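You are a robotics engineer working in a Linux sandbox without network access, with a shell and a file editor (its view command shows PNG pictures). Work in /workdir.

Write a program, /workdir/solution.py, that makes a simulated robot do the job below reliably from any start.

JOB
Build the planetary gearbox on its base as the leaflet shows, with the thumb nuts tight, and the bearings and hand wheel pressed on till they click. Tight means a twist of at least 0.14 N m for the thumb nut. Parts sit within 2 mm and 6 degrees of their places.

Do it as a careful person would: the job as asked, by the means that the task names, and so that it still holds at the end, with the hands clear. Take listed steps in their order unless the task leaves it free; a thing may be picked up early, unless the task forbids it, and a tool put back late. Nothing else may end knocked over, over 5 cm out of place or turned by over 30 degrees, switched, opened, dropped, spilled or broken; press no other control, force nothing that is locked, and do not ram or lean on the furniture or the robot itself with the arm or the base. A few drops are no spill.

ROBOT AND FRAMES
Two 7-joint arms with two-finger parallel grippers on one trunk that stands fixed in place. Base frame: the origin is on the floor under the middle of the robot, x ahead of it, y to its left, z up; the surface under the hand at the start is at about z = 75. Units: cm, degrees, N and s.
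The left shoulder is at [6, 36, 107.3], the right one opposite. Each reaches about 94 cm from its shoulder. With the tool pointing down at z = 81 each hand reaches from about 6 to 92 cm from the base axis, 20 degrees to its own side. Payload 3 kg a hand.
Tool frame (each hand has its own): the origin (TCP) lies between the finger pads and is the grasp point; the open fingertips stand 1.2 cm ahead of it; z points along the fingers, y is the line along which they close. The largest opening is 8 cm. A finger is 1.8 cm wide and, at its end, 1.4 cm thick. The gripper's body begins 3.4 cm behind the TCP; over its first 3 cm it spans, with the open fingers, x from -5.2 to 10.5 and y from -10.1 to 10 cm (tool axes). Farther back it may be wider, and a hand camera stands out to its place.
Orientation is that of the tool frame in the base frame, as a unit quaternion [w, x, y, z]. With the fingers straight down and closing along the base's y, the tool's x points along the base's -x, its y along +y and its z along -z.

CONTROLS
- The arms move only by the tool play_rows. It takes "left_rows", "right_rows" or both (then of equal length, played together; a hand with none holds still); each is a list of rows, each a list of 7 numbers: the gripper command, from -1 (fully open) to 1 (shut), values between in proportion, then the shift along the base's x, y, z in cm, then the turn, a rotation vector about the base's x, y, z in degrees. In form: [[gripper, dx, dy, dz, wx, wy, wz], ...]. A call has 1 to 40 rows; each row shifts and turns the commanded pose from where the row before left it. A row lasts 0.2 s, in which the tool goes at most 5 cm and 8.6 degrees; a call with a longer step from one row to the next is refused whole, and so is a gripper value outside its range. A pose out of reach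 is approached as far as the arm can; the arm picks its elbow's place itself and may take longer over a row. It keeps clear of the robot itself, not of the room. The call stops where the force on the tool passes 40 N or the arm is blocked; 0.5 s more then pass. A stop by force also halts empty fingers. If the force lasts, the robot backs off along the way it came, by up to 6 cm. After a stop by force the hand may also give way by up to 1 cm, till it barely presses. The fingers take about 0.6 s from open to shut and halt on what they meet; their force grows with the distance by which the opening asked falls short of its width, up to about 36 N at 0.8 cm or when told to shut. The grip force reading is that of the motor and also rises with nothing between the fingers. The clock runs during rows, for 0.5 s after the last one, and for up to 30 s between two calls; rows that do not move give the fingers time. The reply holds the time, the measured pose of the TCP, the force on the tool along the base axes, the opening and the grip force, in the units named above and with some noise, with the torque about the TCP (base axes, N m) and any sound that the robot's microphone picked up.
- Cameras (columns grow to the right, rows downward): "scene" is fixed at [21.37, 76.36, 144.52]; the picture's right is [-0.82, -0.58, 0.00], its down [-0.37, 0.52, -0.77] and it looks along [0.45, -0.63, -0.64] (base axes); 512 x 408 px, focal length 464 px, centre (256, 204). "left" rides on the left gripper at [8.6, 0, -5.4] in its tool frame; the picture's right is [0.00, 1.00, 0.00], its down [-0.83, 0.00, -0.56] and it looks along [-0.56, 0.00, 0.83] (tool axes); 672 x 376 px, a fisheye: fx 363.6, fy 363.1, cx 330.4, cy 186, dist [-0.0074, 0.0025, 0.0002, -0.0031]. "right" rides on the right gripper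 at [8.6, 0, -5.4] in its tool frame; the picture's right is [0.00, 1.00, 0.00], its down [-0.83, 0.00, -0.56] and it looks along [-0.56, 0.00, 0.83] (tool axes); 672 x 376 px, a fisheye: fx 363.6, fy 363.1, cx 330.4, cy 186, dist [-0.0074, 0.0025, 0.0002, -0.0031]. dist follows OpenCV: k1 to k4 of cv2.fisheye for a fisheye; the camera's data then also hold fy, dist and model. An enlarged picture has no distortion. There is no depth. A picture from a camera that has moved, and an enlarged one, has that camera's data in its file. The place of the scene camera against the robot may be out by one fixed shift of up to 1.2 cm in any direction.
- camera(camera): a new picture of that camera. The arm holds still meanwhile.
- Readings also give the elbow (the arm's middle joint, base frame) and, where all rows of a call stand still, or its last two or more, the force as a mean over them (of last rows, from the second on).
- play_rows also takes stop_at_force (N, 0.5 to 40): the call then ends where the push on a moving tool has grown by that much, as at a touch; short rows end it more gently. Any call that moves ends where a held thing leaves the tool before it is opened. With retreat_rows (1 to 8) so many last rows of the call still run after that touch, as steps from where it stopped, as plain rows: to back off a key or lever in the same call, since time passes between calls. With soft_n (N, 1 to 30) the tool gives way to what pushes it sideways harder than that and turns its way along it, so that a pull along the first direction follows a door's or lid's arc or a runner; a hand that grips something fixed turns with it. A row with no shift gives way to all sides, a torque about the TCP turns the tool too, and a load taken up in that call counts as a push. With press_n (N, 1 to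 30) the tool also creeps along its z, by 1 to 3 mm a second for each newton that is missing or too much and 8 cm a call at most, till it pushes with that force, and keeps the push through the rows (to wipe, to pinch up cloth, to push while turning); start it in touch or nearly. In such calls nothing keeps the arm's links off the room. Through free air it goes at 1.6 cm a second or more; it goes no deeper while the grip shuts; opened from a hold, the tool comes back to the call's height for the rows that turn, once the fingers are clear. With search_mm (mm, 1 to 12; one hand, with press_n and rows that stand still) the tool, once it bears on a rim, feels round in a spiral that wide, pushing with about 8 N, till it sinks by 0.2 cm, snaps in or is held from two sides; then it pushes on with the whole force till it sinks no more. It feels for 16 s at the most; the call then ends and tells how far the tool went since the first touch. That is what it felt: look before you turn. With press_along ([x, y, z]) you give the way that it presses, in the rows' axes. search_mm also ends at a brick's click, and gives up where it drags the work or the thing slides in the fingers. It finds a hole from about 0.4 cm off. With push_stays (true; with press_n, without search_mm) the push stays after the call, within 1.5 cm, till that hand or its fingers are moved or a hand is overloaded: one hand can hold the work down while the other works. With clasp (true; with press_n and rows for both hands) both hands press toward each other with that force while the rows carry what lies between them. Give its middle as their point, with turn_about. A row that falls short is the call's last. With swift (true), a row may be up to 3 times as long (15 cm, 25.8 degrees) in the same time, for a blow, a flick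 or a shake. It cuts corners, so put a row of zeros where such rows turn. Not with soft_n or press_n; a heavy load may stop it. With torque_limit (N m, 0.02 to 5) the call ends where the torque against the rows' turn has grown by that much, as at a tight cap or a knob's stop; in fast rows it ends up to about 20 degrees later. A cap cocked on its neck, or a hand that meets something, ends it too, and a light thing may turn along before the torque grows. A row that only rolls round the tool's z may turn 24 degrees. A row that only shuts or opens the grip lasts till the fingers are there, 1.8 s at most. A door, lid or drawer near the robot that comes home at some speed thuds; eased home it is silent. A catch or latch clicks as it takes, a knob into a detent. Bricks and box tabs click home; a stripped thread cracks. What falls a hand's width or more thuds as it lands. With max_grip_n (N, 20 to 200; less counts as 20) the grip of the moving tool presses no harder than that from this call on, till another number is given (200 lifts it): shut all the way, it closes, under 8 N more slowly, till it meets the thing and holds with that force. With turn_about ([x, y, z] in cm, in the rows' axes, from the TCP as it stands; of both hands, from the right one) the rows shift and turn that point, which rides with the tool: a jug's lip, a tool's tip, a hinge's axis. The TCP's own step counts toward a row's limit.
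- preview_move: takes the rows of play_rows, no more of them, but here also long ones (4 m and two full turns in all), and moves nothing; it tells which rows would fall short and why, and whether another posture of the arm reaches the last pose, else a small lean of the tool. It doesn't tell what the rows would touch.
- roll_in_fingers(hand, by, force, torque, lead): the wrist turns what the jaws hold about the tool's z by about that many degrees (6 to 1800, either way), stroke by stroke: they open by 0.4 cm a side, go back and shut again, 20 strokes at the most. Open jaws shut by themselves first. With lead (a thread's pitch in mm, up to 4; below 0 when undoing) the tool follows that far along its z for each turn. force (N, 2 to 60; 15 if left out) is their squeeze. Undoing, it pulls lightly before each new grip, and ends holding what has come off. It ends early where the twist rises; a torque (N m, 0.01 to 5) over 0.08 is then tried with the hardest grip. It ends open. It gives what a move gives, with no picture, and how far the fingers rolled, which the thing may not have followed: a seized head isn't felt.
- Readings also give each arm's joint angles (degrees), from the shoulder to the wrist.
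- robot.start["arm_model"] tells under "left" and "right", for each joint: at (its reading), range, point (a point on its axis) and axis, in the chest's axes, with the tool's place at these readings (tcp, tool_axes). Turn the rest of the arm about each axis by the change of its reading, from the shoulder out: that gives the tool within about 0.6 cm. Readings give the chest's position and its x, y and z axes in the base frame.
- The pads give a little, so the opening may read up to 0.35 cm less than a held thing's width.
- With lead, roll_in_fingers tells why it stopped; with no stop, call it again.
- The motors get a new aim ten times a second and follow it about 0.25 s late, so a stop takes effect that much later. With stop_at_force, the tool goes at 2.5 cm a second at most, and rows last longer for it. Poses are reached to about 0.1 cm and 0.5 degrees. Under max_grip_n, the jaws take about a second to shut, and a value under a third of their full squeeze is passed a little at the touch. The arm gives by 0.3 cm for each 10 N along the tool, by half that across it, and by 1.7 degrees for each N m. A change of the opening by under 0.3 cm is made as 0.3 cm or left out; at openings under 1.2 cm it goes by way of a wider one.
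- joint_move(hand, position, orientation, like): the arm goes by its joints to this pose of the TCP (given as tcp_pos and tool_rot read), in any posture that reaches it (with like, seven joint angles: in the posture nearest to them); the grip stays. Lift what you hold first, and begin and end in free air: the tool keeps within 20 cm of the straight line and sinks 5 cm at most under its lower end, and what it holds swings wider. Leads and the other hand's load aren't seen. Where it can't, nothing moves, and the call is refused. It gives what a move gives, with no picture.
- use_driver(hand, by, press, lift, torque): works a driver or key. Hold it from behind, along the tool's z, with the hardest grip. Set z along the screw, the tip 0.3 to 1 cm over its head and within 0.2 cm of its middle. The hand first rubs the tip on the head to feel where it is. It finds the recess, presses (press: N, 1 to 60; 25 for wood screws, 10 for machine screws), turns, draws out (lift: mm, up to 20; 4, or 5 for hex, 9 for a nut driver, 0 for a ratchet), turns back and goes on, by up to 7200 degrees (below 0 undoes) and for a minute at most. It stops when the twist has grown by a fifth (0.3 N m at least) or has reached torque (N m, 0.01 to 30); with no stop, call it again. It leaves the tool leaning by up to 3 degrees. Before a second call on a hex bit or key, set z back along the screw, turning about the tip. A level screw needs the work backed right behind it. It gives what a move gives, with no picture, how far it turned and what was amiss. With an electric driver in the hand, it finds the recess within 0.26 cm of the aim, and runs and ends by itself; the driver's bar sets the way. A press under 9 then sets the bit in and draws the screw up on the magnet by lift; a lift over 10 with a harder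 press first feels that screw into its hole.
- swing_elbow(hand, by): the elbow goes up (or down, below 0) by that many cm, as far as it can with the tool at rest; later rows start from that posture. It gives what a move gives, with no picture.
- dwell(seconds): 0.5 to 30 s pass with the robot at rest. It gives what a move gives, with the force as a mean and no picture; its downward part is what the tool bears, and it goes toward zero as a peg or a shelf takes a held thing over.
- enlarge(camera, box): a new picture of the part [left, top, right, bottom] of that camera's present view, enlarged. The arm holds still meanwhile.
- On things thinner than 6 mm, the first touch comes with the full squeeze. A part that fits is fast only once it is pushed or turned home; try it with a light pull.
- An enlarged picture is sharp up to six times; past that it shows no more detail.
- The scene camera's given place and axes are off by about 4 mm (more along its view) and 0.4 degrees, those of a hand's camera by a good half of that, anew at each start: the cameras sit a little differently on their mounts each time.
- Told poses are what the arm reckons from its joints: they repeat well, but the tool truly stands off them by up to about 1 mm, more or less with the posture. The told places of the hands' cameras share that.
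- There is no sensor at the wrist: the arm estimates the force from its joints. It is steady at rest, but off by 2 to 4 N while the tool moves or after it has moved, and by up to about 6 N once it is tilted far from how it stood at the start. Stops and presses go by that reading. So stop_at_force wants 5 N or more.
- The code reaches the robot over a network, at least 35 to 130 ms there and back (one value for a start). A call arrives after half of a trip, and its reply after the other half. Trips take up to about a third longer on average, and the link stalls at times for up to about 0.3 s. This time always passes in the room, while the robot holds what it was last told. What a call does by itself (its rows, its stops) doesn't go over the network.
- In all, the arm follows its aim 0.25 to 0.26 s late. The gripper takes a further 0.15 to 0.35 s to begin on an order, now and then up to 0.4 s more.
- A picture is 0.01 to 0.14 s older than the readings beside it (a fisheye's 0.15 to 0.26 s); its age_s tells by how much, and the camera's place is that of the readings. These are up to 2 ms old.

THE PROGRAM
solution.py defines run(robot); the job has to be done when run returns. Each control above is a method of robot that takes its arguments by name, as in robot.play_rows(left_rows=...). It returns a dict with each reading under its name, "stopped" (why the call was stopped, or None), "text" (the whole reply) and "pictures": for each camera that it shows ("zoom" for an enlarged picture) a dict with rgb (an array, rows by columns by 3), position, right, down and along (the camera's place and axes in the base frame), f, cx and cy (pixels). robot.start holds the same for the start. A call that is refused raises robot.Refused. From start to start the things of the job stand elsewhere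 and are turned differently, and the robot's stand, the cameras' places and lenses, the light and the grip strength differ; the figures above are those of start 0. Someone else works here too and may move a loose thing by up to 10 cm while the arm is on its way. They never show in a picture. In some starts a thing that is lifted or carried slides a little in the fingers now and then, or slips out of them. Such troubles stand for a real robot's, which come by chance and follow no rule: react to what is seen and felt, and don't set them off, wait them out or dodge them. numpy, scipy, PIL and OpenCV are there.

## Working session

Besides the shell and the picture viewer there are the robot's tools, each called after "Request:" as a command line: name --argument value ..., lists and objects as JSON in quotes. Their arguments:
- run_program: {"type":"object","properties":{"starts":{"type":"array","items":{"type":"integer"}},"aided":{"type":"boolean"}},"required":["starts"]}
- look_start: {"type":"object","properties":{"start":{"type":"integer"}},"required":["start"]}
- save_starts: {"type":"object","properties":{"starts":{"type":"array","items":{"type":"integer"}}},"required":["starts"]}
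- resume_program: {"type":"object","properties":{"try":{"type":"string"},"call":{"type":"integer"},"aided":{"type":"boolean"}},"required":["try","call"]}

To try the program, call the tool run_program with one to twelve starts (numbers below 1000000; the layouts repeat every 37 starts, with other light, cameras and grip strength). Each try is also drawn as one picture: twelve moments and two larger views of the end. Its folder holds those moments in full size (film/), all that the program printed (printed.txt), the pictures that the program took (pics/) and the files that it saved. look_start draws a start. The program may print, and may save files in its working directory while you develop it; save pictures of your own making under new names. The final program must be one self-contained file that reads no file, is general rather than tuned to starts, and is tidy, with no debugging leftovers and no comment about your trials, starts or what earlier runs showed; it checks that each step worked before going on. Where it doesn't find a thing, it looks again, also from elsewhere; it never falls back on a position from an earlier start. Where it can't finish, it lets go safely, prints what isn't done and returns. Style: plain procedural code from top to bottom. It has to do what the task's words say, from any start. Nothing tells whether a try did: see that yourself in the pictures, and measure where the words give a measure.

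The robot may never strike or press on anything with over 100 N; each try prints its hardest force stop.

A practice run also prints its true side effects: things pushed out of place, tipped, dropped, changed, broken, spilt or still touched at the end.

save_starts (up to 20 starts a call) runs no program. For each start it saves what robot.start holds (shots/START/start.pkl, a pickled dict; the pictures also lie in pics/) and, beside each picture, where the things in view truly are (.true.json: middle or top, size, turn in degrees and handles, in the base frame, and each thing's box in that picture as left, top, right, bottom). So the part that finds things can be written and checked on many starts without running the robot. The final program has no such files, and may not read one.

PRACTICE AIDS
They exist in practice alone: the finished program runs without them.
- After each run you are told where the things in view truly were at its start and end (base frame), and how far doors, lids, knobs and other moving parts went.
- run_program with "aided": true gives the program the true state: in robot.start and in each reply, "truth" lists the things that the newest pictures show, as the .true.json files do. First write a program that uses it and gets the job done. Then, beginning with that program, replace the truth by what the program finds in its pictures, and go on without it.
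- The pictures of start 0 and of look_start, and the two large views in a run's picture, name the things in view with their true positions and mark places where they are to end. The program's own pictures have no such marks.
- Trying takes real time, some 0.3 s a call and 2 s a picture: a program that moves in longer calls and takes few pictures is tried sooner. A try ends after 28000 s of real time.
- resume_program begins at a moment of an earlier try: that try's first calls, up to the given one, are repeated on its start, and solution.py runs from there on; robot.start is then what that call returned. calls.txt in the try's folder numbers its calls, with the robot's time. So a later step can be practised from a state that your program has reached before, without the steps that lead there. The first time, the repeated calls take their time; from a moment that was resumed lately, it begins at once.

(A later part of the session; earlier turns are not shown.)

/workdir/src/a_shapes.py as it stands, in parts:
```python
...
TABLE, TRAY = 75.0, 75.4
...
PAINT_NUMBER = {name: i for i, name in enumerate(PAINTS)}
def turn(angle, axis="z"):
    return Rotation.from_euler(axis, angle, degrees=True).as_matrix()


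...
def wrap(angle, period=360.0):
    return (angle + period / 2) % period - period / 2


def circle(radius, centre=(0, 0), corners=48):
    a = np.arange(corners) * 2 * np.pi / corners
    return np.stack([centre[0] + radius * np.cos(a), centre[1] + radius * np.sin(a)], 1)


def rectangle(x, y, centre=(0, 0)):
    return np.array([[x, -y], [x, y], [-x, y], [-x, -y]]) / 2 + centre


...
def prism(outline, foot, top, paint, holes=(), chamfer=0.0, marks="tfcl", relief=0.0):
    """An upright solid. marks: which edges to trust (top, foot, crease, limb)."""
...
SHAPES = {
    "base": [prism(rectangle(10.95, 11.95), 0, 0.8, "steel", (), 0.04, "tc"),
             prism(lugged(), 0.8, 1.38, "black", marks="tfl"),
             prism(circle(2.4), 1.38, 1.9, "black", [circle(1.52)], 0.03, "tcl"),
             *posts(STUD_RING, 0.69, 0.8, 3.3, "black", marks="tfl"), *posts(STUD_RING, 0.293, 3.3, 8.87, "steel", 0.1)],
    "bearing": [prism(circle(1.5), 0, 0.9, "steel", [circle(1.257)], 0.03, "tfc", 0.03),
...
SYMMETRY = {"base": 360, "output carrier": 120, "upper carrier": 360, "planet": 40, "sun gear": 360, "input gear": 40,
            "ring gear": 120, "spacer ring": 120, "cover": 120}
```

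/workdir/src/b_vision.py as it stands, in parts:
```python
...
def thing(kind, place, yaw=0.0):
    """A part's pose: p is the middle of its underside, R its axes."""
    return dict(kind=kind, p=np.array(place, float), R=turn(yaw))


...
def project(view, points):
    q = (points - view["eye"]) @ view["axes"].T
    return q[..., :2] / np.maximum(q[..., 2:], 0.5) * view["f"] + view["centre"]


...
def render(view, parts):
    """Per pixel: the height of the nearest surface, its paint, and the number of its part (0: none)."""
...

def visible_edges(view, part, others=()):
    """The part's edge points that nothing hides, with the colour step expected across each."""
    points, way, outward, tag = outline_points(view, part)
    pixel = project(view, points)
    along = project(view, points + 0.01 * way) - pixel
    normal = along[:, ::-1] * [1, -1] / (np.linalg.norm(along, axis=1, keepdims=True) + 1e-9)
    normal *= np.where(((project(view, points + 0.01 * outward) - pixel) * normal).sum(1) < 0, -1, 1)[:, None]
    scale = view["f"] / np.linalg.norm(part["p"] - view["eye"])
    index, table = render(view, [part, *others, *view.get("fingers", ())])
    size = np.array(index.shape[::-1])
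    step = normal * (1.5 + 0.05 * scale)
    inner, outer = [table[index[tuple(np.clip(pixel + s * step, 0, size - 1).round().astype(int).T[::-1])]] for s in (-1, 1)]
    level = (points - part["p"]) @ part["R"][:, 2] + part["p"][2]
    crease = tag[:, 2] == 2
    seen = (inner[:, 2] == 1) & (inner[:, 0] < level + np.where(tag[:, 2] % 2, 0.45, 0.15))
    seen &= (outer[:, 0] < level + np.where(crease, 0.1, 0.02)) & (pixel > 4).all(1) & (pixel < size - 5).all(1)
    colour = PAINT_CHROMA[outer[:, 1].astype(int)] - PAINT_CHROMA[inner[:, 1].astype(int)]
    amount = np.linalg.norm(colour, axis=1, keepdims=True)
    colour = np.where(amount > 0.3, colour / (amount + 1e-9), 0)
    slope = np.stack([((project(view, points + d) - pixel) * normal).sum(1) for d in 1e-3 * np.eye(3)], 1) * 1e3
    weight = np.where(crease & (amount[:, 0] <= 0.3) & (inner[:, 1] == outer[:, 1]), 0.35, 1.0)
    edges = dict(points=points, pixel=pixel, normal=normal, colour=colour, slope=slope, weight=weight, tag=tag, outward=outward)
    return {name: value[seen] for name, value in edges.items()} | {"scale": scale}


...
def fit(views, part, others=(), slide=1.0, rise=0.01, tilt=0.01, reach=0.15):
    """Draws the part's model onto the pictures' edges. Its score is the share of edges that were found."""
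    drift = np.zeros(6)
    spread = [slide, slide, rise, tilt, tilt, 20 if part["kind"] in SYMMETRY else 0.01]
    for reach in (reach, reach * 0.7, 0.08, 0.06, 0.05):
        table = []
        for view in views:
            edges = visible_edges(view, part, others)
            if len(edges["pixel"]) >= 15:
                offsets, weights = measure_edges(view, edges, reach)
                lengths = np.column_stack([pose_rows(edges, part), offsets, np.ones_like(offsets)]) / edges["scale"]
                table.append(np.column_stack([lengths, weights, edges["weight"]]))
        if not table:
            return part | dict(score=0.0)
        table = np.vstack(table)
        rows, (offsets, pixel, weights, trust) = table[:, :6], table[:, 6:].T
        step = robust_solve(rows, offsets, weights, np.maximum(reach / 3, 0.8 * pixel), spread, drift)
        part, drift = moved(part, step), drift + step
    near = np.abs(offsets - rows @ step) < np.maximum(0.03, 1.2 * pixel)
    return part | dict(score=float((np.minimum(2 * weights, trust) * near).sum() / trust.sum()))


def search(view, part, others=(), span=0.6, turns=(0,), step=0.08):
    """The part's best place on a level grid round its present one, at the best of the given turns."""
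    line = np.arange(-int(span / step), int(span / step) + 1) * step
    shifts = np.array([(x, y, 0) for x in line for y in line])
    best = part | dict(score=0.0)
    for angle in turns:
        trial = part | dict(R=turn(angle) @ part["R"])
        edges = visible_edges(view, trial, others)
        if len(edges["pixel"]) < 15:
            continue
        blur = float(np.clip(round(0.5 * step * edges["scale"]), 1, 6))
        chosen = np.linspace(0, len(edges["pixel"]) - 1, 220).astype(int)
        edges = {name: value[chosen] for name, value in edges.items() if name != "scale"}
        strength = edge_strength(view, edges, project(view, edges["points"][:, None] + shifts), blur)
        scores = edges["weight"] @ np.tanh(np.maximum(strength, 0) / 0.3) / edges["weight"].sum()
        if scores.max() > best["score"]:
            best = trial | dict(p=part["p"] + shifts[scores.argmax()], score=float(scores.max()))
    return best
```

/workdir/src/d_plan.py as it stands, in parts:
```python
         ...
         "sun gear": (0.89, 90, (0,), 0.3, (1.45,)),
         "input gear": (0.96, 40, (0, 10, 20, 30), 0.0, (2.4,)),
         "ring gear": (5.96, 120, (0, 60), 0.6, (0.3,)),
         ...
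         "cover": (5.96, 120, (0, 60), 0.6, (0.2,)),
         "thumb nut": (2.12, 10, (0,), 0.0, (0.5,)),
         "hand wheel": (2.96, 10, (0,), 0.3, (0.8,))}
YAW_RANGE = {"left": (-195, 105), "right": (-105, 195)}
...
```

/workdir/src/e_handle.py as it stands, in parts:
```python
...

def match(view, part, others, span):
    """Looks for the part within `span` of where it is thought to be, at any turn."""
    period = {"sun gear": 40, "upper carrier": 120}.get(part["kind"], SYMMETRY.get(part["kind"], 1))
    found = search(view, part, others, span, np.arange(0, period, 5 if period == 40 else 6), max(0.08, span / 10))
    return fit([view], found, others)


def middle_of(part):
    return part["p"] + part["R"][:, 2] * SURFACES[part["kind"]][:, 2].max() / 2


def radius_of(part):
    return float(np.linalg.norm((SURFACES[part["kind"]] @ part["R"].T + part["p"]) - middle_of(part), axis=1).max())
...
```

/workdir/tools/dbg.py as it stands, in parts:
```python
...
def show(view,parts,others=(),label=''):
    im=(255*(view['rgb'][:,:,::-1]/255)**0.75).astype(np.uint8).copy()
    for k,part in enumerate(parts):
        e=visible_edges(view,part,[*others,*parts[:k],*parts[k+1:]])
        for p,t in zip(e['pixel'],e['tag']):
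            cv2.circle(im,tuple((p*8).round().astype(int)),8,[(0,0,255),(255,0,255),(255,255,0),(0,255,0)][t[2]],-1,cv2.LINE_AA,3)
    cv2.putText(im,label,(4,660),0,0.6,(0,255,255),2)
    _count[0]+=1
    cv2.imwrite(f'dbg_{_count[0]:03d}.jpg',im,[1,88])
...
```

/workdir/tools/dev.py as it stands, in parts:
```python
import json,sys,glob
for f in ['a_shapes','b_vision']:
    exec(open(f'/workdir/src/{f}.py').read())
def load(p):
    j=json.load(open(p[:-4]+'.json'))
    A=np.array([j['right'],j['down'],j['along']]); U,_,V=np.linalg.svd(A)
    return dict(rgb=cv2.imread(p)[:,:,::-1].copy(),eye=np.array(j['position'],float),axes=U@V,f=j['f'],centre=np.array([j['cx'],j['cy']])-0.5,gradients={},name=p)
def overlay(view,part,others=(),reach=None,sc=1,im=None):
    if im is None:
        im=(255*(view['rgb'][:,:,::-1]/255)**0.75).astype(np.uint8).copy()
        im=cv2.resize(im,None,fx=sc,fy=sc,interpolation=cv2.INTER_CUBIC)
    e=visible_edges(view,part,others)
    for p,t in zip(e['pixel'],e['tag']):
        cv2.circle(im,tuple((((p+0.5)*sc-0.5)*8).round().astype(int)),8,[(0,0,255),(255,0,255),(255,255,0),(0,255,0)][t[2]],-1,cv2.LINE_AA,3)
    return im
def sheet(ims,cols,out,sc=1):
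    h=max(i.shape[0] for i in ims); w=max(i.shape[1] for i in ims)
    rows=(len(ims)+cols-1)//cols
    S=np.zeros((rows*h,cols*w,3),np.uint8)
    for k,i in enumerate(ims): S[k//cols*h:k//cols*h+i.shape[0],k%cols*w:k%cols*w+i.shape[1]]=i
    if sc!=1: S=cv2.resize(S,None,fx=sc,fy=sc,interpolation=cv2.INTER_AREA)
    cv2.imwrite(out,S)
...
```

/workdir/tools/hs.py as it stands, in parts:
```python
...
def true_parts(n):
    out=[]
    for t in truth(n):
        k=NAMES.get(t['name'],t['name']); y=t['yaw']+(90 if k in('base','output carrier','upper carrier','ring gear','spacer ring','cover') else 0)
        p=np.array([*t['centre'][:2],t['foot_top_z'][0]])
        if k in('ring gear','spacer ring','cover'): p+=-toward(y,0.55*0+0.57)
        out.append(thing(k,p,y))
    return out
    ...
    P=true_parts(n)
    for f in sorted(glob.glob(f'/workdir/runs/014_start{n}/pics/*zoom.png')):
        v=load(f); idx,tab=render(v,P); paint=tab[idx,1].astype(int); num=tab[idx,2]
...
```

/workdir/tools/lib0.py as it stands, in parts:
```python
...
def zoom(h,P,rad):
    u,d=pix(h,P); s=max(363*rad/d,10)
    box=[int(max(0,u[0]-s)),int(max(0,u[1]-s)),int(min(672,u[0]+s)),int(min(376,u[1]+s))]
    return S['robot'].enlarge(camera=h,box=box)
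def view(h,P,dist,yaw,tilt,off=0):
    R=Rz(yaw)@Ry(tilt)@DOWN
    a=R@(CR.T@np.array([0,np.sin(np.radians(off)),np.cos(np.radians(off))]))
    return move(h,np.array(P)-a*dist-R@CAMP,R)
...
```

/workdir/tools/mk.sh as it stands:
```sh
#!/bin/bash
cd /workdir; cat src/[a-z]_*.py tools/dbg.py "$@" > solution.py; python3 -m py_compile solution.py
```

```bash
cd /workdir && cat > src/c_detect.py <<'E'


CELL = 0.25
GRID = np.dstack(np.meshgrid(np.arange(44, 108, CELL), np.arange(-72, 76, CELL), indexing="ij"))
# Per paint: its hue, how far the hue may be off, and the least saturation.
HUES = {"yellow": (47, 14, 0.58), "orange": (17, 8, 0.65), "red": (0, 9, 0.65), "blue": (225, 20, 0.45),
        "green": (123, 25, 0.42), "teal": (175, 20, 0.5), "purple": (266, 20, 0.45), "brass": (35, 15, 0.45)}
# Per part: how many there are, and the patch it makes: paint, inner and outer radius, height.
KIT = {"base": (1, "black", 0, 3.0, 1.6), "bearing": (2, "black", 0, 1.45, 0.7), "output carrier": (1, "white", 0, 2.25, 1.5),
       "upper carrier": (1, "green", 0, 2.25, 0.6), "planet": (6, "yellow", 0, 0.9, 0.8), "sun gear": (1, "orange", 0, 0.9, 1.0),
       "input gear": (1, "red", 0, 0.9, 0.9), "ring gear": (2, "blue", 2.2, 3.1, 0.7), "spacer ring": (1, "white", 2.5, 3.1, 0.7),
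       "cover": (1, "teal", 0, 3.0, 0.6), "thumb nut": (3, "black", 0, 1.1, 0.8), "hand wheel": (1, "purple", 0, 1.5, 1.0)}


def disc(radius):
    reach = int(np.ceil(radius))
    return (np.hypot(*np.mgrid[-reach:reach + 1, -reach:reach + 1]) <= radius).astype(np.uint8)


def paint_masks(view):
    """Where the picture shows each paint; "open" is where no finger is in the way."""
    if "masks" not in view:
        smooth = cv2.GaussianBlur(view["rgb"], (0, 0), 1)
        hue, saturation, value = cv2.cvtColor(smooth.astype(np.float32) / 255, cv2.COLOR_RGB2HSV).transpose(2, 0, 1)
        usual = cv2.medianBlur(smooth.max(2), 151) / 255
        masks = {paint: (np.abs(wrap(hue - middle)) < off) & (saturation > least) & (value > 0.25 * usual)
                 for paint, (middle, off, least) in HUES.items()}
        masks["black"] = (value < 0.45 * usual) & (value * saturation < 0.15 * usual)
        masks["white"] = (value > 1.13 * usual) & (saturation < 0.2)
        masks["open"] = ~cv2.dilate((render(view, view["fingers"])[0] > 0).astype(np.uint8), disc(22)).astype(bool)
        view["masks"] = {name: mask & masks["open"] for name, mask in masks.items()}
    return view["masks"]


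def on_grid(view, picture, height, outside=0.0):
    """The picture as it falls on the grid's cells at the given height."""
    pixels = project(view, np.dstack([GRID, np.full(GRID.shape[:2], height)])).astype(np.float32)
    return cv2.remap(picture.astype(np.float32), pixels, None, cv2.INTER_LINEAR, borderValue=outside)


def patches(view, kind):
    """Places where the picture has a patch of the part's paint and size."""
    count, paint, inner, outer, height = KIT[kind]
    radius = np.hypot(*np.mgrid[-24:25, -24:25]) * CELL
    body = (radius >= inner) & (radius <= outer)
    around = ((radius > 1.3 * outer + 0.5) & (radius < 1.3 * outer + 1.5)) | (radius < inner - 1)
    response = cv2.filter2D(on_grid(view, paint_masks(view)[paint], TRAY + height), -1, body / body.sum() - around / around.sum())
    peaks = (response > 0.22) & (response >= cv2.dilate(response, disc(outer / CELL)))
    places = []
    for place in GRID[peaks][np.argsort(-response[peaks])]:
        if all(np.linalg.norm(place - other) > outer for other in places):
            places.append(place)
    return places[:count + (12 if paint == "black" else 4)]


def paint_agreement(view, part):
    """Near 1 where the part's paint fills its shape in the picture, and ends at its outline."""
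    masks, paint = paint_masks(view), KIT[part["kind"]][1]
    index, table = render(view, [part])
    shape = (index > 0).astype(np.uint8)
    scale = view["f"] / np.linalg.norm(part["p"] - view["eye"])
    around = cv2.dilate(shape, disc(0.6 * scale)) > cv2.dilate(shape, disc(0.25 * scale))
    painted = table[index, 1] == PAINT_NUMBER[paint]
    agreement = (masks[paint][painted].sum() / (painted.sum() + 1) - masks[paint][around].sum() / (around.sum() + 1))
    if part["kind"] == "thumb nut":
        core = cv2.dilate((table[index, 1] == PAINT_NUMBER["brass"]).astype(np.uint8), disc(2)) > 0
        agreement *= min(1, 0.3 + 5 * masks["brass"][core].sum() / (core.sum() + 1))
    return float(agreement)


def sightings(view, kinds):
    """All that might be a part of these kinds in a wide picture, each with a score."""
    found = []
    for kind in kinds:
        for place in patches(view, kind):
            part = match(view, thing(kind, [*place, TABLE if kind == "base" else TRAY]), (), 1.0 if kind == "base" else 0.7)
            found.append(part | dict(score=part["score"] * paint_agreement(view, part), raw=part["score"]))
    return found
E
python3 - <<'E'
import re
s=open('/workdir/src/b_vision.py').read()
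s+='''

def match(view, part, others, span):
    """Looks for the part within `span` of where it is thought to be, at any turn."""
    period, repeats = {"sun gear": (40, 9), "upper carrier": (120, 3), "base": (120, 3)}.get(
        part["kind"], (SYMMETRY.get(part["kind"], 1), 1))
    found = search(view, part, others, span, np.arange(0, period, 5), max(0.08, span / 8))
    found = fit([view], found, others)
    if repeats > 1:
        found = fit([view], search(view, found, others, 0, period * np.arange(repeats), 0.04), others, reach=0.1)
    return found
'''
open('/workdir/src/b_vision.py','w').write(s)
s=open('/workdir/src/e_handle.py').read()
a=s.index('def match('); b=s.index('def middle_of')
open('/workdir/src/e_handle.py','w').write(s[:a]+s[b:])
E
mv src/c_arm.py src/d_arm.py; mv src/d_plan.py src/e_plan.py; mv src/e_handle.py src/g_handle.py
sed -i "s/for f in \['a_shapes','b_vision'\]/for f in ['a_shapes','b_vision','c_detect']/" tools/dev.py
cat >> tools/dev.py <<'E'
LENS_AXES=np.array([[0,1,0],[-0.827,0,-0.562],[-0.562,0,0.827]])
def loadv(p,width=8.0):
    v=load(p); axes=v['axes'].T@LENS_AXES; place=v['eye']-axes@[8.6,0,-5.4]
    v['fingers']=[dict(kind="finger", p=place + axes @ [0, side * width / 2, 1.2], R=axes @ np.diag([-side, side, -1.0])) for side in (1, -1)]
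    return v
E
cat > tools/td.py <<'E'
__name__='x'
exec(open('/workdir/tools/hs.py').read())
import time,pickle
for n in map(int,sys.argv[1:]):
    P=true_parts(n); ims=[]; t=time.time(); allf=[]
    for f in sorted(glob.glob(f'/workdir/runs/014_start{n}/pics/*zoom.png')):
        v=loadv(f); F=sightings(v,KIT); allf.append(F)
        im=v['rgb'][:,:,::-1].copy()
        for p in sorted(F,key=lambda p:p['score']):
            if p['score']>0.12:
                im=overlay(v,p,im=im); x,y=project(v,p['p']).astype(int)
                cv2.putText(im,f"{p['kind'][:3]} {p['score']:.2f}",(x-30,y-20-(12 if p['kind']=='bearing' else 0)),0,0.42,(0,255,255) if p['score']>0.3 else (0,0,255),1)
        ims.append(im[60:])
    sheet(ims,2,f'/workdir/tmp/det{n}.png'); print(n,time.time()-t)
    pickle.dump(allf,open(f'/workdir/tmp/det{n}.pkl','wb'))
E
python3 tools/td.py 6
```

```text
6 131.36824226379395
```

View /workdir/tmp/det6.png

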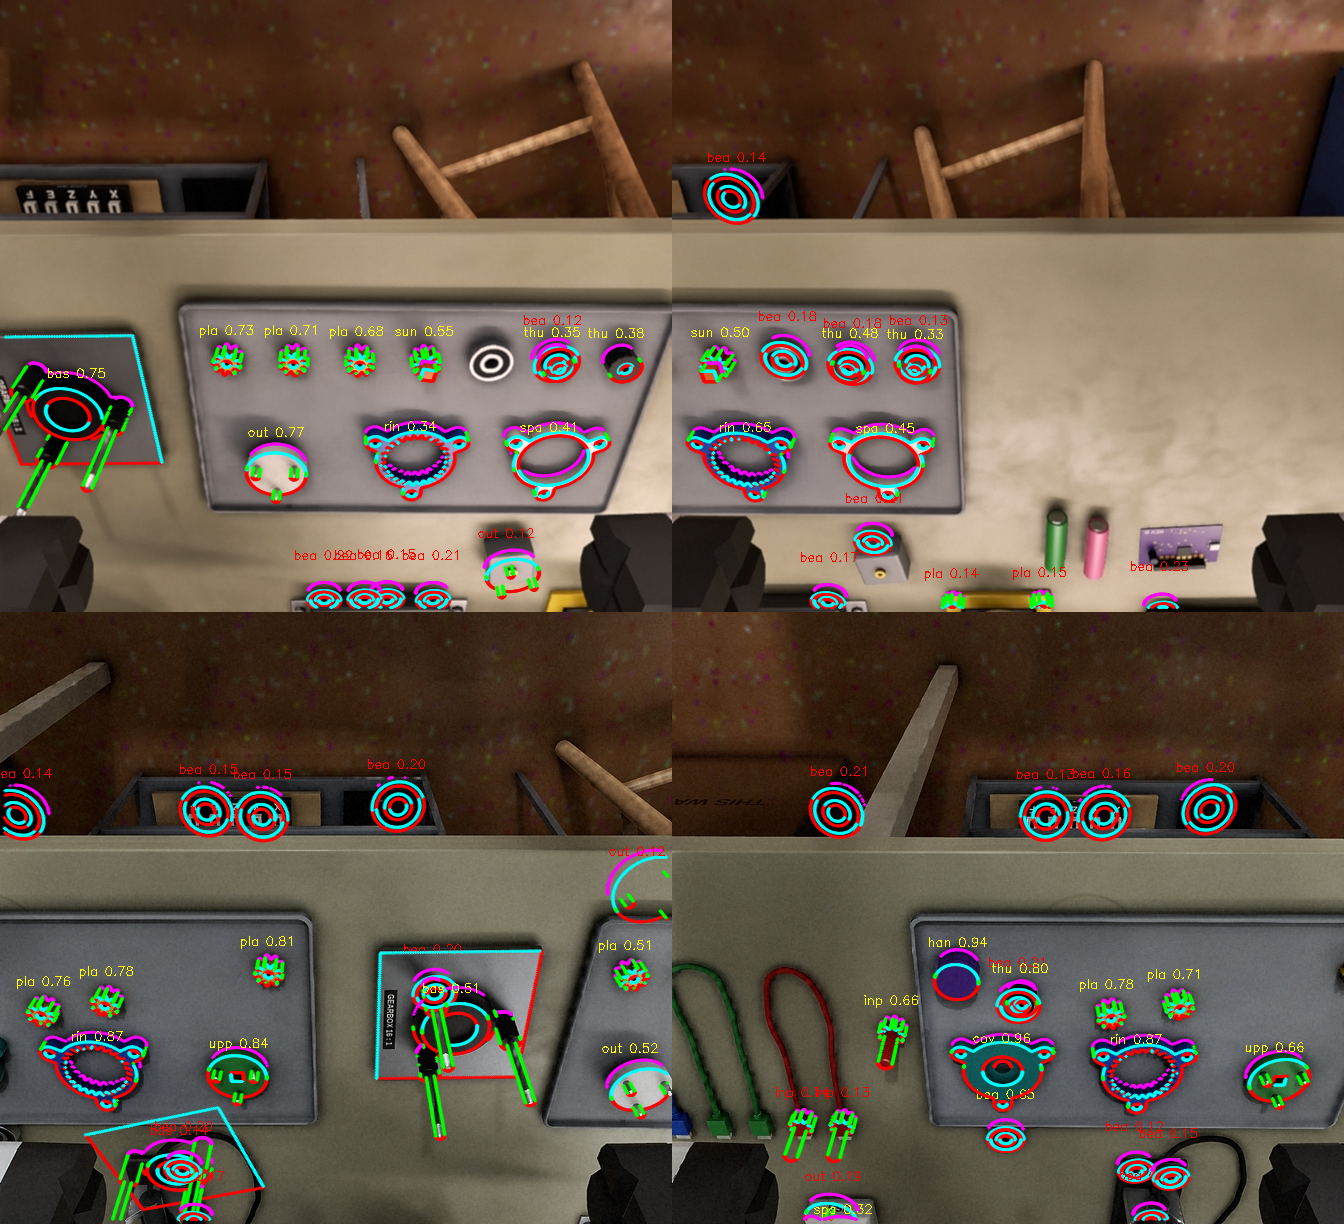

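```bash
cd /workdir && cat > tools/tf.py <<'E'
exec(open('/workdir/tools/dev.py').read())
ims=[]
for n,k in ((6,0),(6,3),(9,3),(14,3),(16,3),(10,1)):
    v=loadv(sorted(glob.glob(f'/workdir/runs/014_start{n}/pics/*zoom.png'))[k])
    level=np.log(cv2.GaussianBlur(v['rgb'].astype(np.float32),(0,0),1.5)+15)
    g=np.hypot(cv2.Sobel(level,cv2.CV_32F,1,0),cv2.Sobel(level,cv2.CV_32F,0,1)).mean(2)/8*14.7
    im=np.zeros((672,672,3),np.uint8)
    im[g>0.2]=(90,0,0); im[g>0.35]=(0,160,0); im[g>0.6]=(0,200,255); im[g>1.0]=(255,255,255)
    ims.append(im[130:])
sheet(ims,3,'/workdir/tmp/g.png',0.8)
E
python3 tools/tf.py
```

```text
(no output)
```

View /workdir/tmp/g.png

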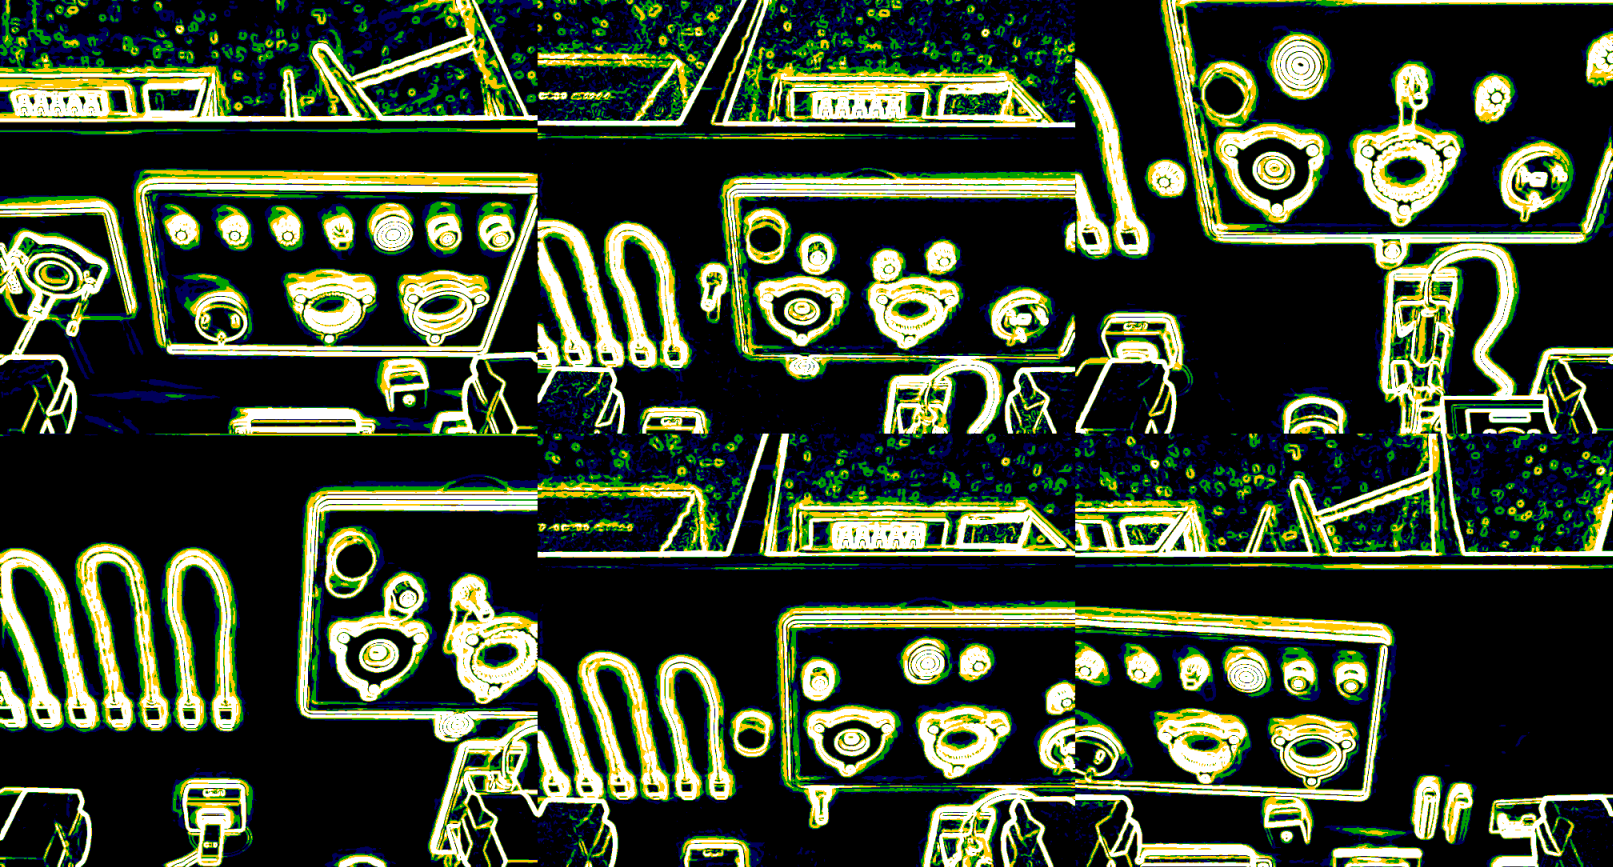

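```bash
cd /workdir && python3 - <<'E'
import cv2,glob,numpy as np
f=sorted(glob.glob('runs/014_start9/pics/*zoom.png'))
a=cv2.imread(f[2])[400:672,0:220]; b=cv2.imread(f[3])[400:672,330:550]
s=cv2.imread('shots/9/pics/000_scene.png')
g=lambda i:(255*(i/255)**0.55).astype(np.uint8)
A=cv2.resize(g(np.hstack([a,b])),None,fx=2.5,fy=2.5,interpolation=cv2.INTER_CUBIC)
ims=[]
for n in (9,3,17,7):
    s=cv2.imread(f'shots/{n}/pics/000_scene.png')[40:177,170:307]
    ims.append(cv2.resize(g(s),(275,275),interpolation=cv2.INTER_CUBIC))
cv2.imwrite('tmp/a.png',np.vstack([A,np.hstack(ims)]))
print(open(f[2][:-4]+'.json').read(),open(f[3][:-4]+'.json').read())
E
```

```text
{"position": [50.36, -2.93, 111.55], "right": [-0.0031, 1.0, 0.0005], "down": [0.8255, 0.0023, 0.5644], "along": [0.5644, 0.002, -0.8255], "f": 641.4, "cx": 336.8, "cy": 397.7, "age_s": 0.219} {"position": [50.36, -30.91, 111.55], "right": [-0.003, 1.0, -0.0004], "down": [0.8256, 0.0027, 0.5642], "along": [0.5642, 0.0014, -0.8256], "f": 641.4, "cx": 336.8, "cy": 397.7, "age_s": 0.22}
```

View /workdir/tmp/a.png

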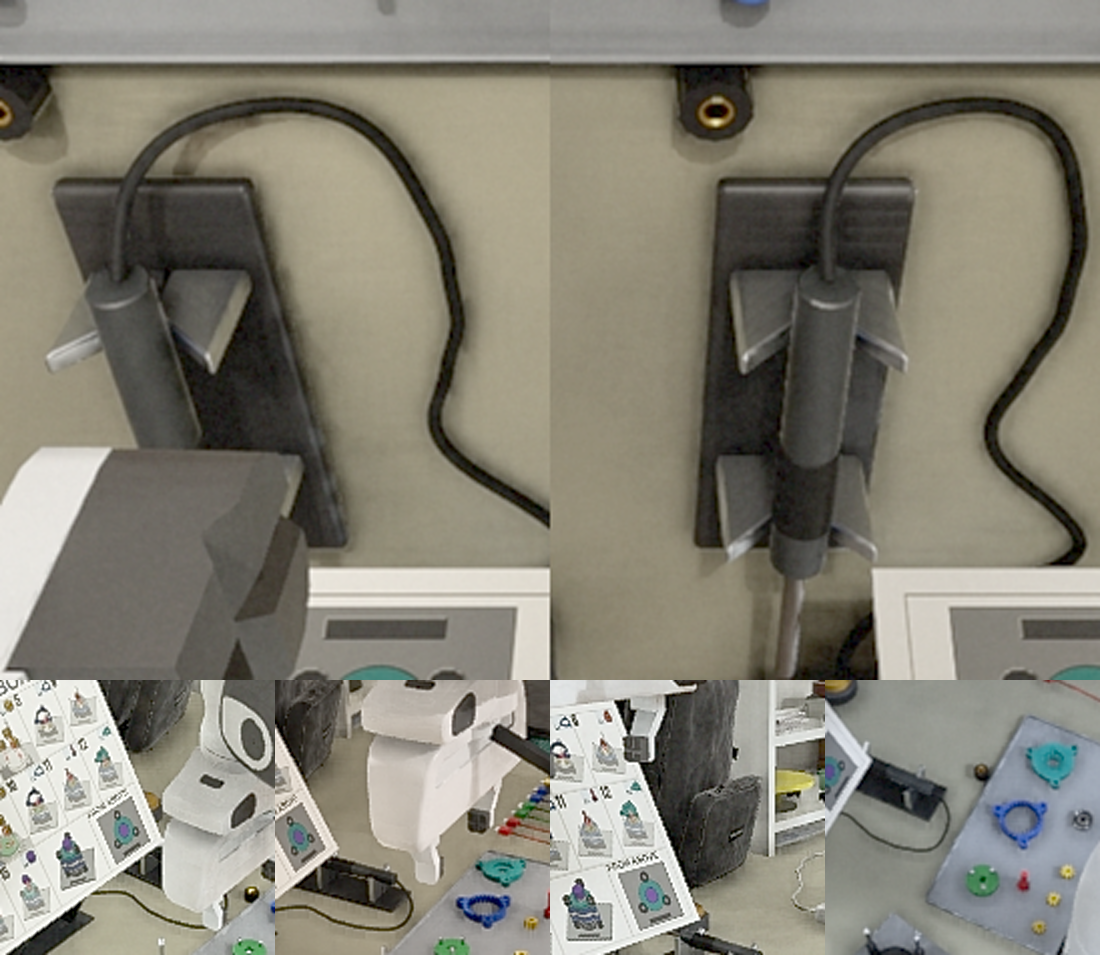

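```bash
cd /workdir && cat > tools/tm.py <<'E'
exec(open('/workdir/tools/dev.py').read())
def plain_mask(view):
    level=np.log(cv2.GaussianBlur(view['rgb'].astype(np.float32),(0,0),1.5)+15)
    g=np.hypot(cv2.Sobel(level,cv2.CV_32F,1,0),cv2.Sobel(level,cv2.CV_32F,0,1)).mean(2)/8*14.7
    return g<0.7
ims=[]
for n in (0,4,6,9,10,13,14,15,16,17,18,19):
    V=[loadv(f) for f in sorted(glob.glob(f'/workdir/runs/014_start{n}/pics/*zoom.png'))]
    best=np.full(GRID.shape[:2],1e9); plain=np.zeros(GRID.shape[:2],bool)
    for v in V:
        d=np.where(on_grid(v,paint_masks(v)['open'],TRAY)>0.99,np.linalg.norm(GRID-v['eye'][:2],axis=2),1e9)
        plain=np.where(d<best,on_grid(v,plain_mask(v),TRAY)>0.7,plain); best=np.minimum(best,d)
    k,lab,st,_=cv2.connectedComponentsWithStats(plain.astype(np.uint8),connectivity=4)
    out=[]
    for i in range(1,k):
        if st[i,4]*CELL**2>150:
            (x,y),(a,b),t=cv2.minAreaRect(GRID[lab==i].astype(np.float32))
            if a>b: a,b,t=b,a,t+90
            out.append('(%.1f,%.1f %.2fx%.2f %.1f %.2f)'%(x,y,a,b,wrap(t,180),st[i,4]*CELL**2/a/b))
    print(n,*out)
    ims.append(np.dstack([plain*255]*3).astype(np.uint8))
sheet(ims[:6],2,'/workdir/tmp/g.png')
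E
python3 tools/tm.py; python3 - <<'E'
import cv2,glob,numpy as np
ims=[]
for n,k,box in ((9,3,(90,350,230,450)),(9,3,(20,90,160,190)),(15,1,(470,160,610,260)),(15,1,(420,390,560,490))):
    f=sorted(glob.glob(f'/workdir/runs/014_start{n}/pics/*zoom.png'))[k]
    ims.append(cv2.resize(cv2.imread(f)[box[1]:box[3],box[0]:box[2]],(420,300),interpolation=cv2.INTER_CUBIC))
g=cv2.imread('/workdir/tmp/g.png'); a=np.hstack(ims); a=cv2.resize(a,(g.shape[1],int(300*g.shape[1]/a.shape[1])))
cv2.imwrite('/workdir/tmp/g.png',np.vstack([g,a]))
E
```

```text
0 (54.5,9.5 4.93x115.50 -0.2 0.95) (80.8,8.8 52.00x133.50 0.0 0.49) (71.7,42.9 19.07x32.20 -6.9 0.68) (72.4,-11.5 19.25x32.50 0.0 0.68)
4 (56.8,8.6 9.50x116.25 0.0 0.90) (81.1,11.5 51.25x128.50 0.0 0.53) (77.6,-26.6 19.75x32.75 0.0 0.69)
6 (59.2,8.0 14.50x119.00 0.0 0.78) (82.3,10.8 49.60x130.08 -0.3 0.57)
9 (79.5,8.1 55.00x132.25 0.0 0.54) (67.5,-26.1 19.50x32.25 0.0 0.67) (103.8,-0.8 6.50x37.00 0.0 0.64)
10 (59.1,9.6 14.25x118.25 0.0 0.77) (81.9,10.9 49.75x129.75 0.0 0.52) (82.7,36.3 18.86x32.22 -4.1 0.67)
13 (56.8,9.5 9.50x118.50 0.0 0.88) (81.2,11.0 50.50x129.50 0.0 0.61)
14 (79.3,8.6 54.69x133.27 0.2 0.54) (72.2,41.5 18.92x32.27 3.2 0.68) (72.4,-11.4 19.25x32.25 0.0 0.66)
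15 (79.4,8.9 54.75x133.75 0.0 0.54) (70.6,46.2 18.75x32.00 0.0 0.72) (73.2,-6.1 19.74x32.23 1.6 0.67)
16 (59.1,8.6 14.25x119.75 0.0 0.79) (82.0,10.9 49.50x129.75 0.0 0.58)
17 (79.2,8.8 54.48x133.76 0.2 0.53) (67.1,-21.8 19.25x33.00 0.0 0.71)
18 (56.6,9.6 9.25x117.75 0.0 0.88) (81.3,8.8 51.30x134.00 -0.1 0.46) (76.3,36.8 18.98x32.20 -8.5 0.68) (77.3,-16.5 19.49x32.75 -0.8 0.68)
19 (56.9,9.5 9.75x118.00 0.0 0.86) (81.8,11.2 50.00x129.00 0.0 0.49) (77.0,39.8 19.00x32.00 0.0 0.68) (77.5,-11.8 19.50x32.50 0.0 0.69)
```

View /workdir/tmp/g.png

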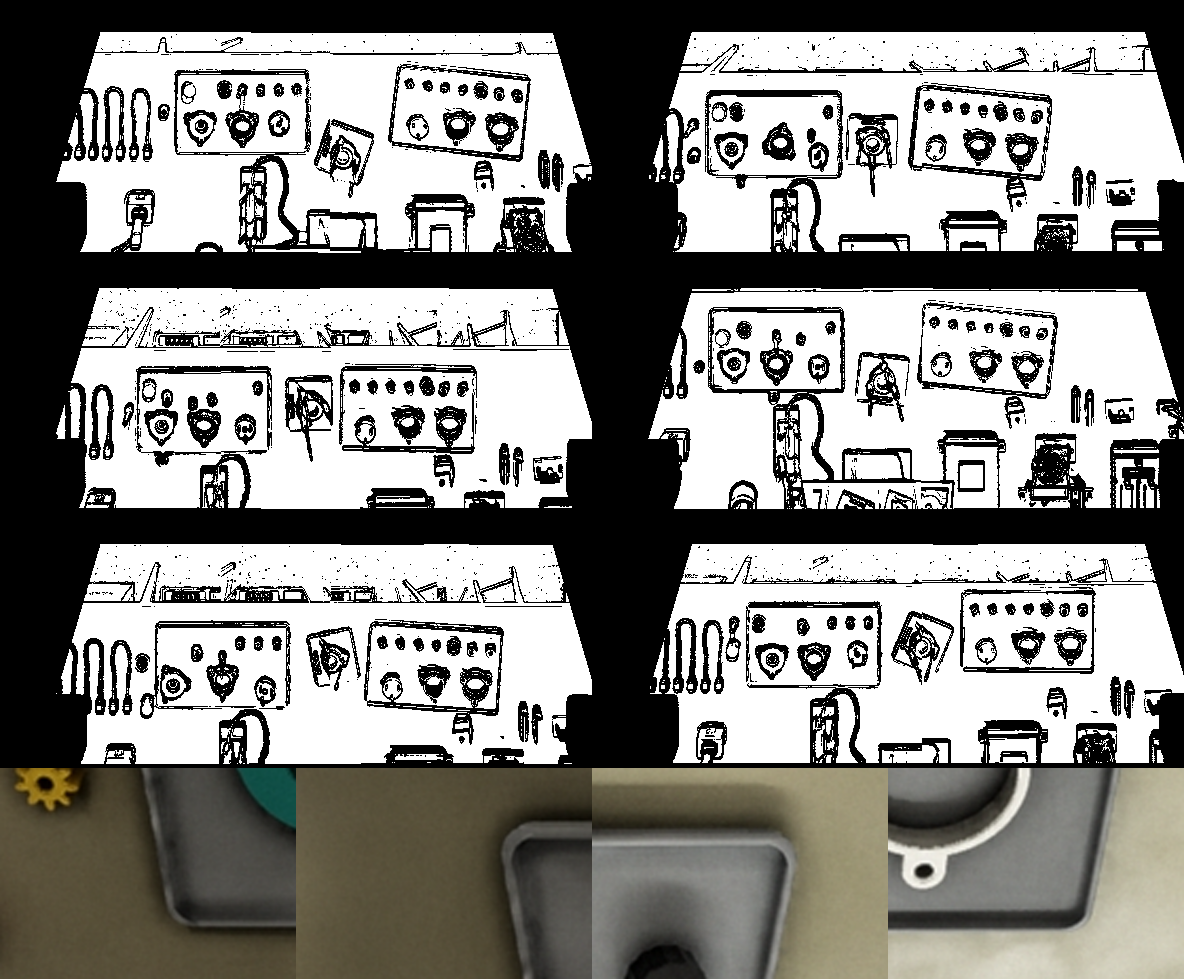

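```bash
cd /workdir && python3 - <<'E'
s=open('src/b_vision.py').read()
s=s.replace('''def visible_edges(view, part, others=()):
    """The part's edge points that nothing hides, with the colour step expected across each."""''','''def backdrop(view, others):
    return render(view, [*others, *view["fingers"]])


def visible_edges(view, part, behind):
    """The part's edge points that nothing in the backdrop hides, with the colour step expected across each."""''')
s=s.replace('''    index, table = render(view, [part, *others, *view.get("fingers", ())])
    size = np.array(index.shape[::-1])
    step = normal * (1.5 + 0.05 * scale)
    inner, outer = [table[index[tuple(np.clip(pixel + s * step, 0, size - 1).round().astype(int).T[::-1])]] for s in (-1, 1)]
''','''    size = np.array(view["rgb"].shape[1::-1])
    beside = np.clip(pixel + normal * (1.5 + 0.05 * scale) * [[[-1]], [[1]]], 0, size - 1).round().astype(int)
    own, rest = [table[index[beside[..., 1], beside[..., 0]]] for index, table in (render(view, [part]), behind)]
    inner, outer = np.where(own[..., :1] >= rest[..., :1], own, rest * [1, 1, 0])
''')
s=s.replace('''    for reach in (reach, reach * 0.7, 0.08, 0.06, 0.05):
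        table = []
        for view in views:
            edges = visible_edges(view, part, others)''','''    backdrops = [backdrop(view, others) for view in views]
    for reach in (reach, reach * 0.7, 0.08, 0.06, 0.05):
        table = []
        for view, behind in zip(views, backdrops):
            edges = visible_edges(view, part, behind)''')
s=s.replace('''    best = part | dict(score=0.0)
    for angle in turns:
        trial = part | dict(R=turn(angle) @ part["R"])
        edges = visible_edges(view, trial, others)''','''    best, behind = part | dict(score=0.0), backdrop(view, others)
    for angle in turns:
        trial = part | dict(R=turn(angle) @ part["R"])
        edges = visible_edges(view, trial, behind)''')
open('src/b_vision.py','w').write(s)
s=open('src/d_arm.py').read()
s=s.replace("edges = visible_edges(view, trial, others)","edges = visible_edges(view, trial, backdrop(view, others))")
open('src/d_arm.py','w').write(s)
s=open('tools/dev.py').read()
s=s.replace("visible_edges(view,part,others)","visible_edges(view,part,backdrop(view,others))").replace("gradients={},name=p)","gradients={},name=p,fingers=[])")
open('tools/dev.py','w').write(s)
s=open('tools/dbg.py').read()
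s=s.replace("visible_edges(view,part,[*others,*parts[:k],*parts[k+1:]])","visible_edges(view,part,backdrop(view,[*others,*parts[:k],*parts[k+1:]]))")
open('tools/dbg.py','w').write(s)
E
cat > tools/tt.py <<'E'
exec(open('/workdir/tools/dev.py').read())
import cProfile
def rounded(x,y,r):
    return np.vstack([circle(r,((x/2-r)*sx,(y/2-r)*sy),16)[4*k:4*k+5] if k<3 else circle(r,((x/2-r)*sx,(y/2-r)*sy),16)[[12,13,14,15,0]] for k,(sx,sy) in enumerate(((1,1),(-1,1),(-1,-1),(1,-1)))])
SYMMETRY['tray']=180
# measure the offsets of edges relative to a nominal model
for n,c,yaw in ((0,(72.4,-11.5),0),(15,(73.2,-6.1),1.6),(14,(72.2,41.5),3.2),(18,(76.3,36.8),-8.5)):
    V=[loadv(f) for f in sorted(glob.glob(f'/workdir/runs/014_start{n}/pics/*zoom.png'))]
    V=V[2:] if c[1]<0 else V[:2]
    res=[]
    for W in (20.4,20.7,21,21.3):
      for L in (33.4,33.7,34,34.3):
        for H in (0.8,1.0,1.2,1.4):
          SHAPES['tray']=[prism(rectangle(W,L),0,H,'steel',[rectangle(W-0.8,L-0.8)],0.0,'t')]
          t=fit(V,thing('tray',[*c,75],yaw),reach=0.5); res.append((round(t['score'],2),W,L,H,t['p'].round(2).tolist()))
    print(n,sorted(res)[::-1][:5])
E
time python3 tools/tt.py
```

```text
0 [(0.61, 20.7, 33.4, 1.0, [72.26, -11.7, 75.0]), (0.61, 20.7, 33.4, 0.8, [72.33, -11.67, 75.0]), (0.6, 21.3, 33.4, 1.0, [72.15, -11.7, 75.0]), (0.6, 21.3, 33.4, 0.8, [72.21, -11.67, 75.0]), (0.6, 20.7, 33.4, 1.2, [72.19, -11.73, 75.0])]
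15 [(0.93, 20.4, 33.4, 1.0, [72.82, -6.19, 75.0]), (0.85, 20.4, 33.7, 1.0, [72.82, -6.06, 75.0]), (0.81, 20.4, 34.3, 1.0, [72.82, -6.12, 75.0]), (0.81, 20.4, 34, 1.0, [72.82, -5.91, 75.0]), (0.8, 20.4, 33.4, 0.8, [72.93, -6.1, 75.0])]
14 [(0.8, 20.4, 33.7, 0.8, [72.12, 41.65, 75.0]), (0.76, 20.4, 34, 0.8, [72.11, 41.81, 75.0]), (0.74, 20.4, 33.4, 0.8, [72.14, 41.27, 75.0]), (0.66, 20.4, 34.3, 0.8, [72.14, 41.35, 75.0]), (0.62, 21.3, 33.7, 0.8, [72.25, 41.66, 75.0])]
18 [(0.69, 20.4, 34, 0.8, [76.28, 37.15, 75.0]), (0.69, 20.4, 33.4, 0.8, [76.25, 36.85, 75.0]), (0.68, 20.7, 34.3, 0.8, [76.05, 37.34, 75.0]), (0.68, 20.4, 33.7, 0.8, [76.26, 37.0, 75.0]), (0.67, 20.4, 34.3, 0.8, [76.3, 37.3, 75.0])]
real	0m32.546s
user	0m32.410s
sys	0m0.304s
```

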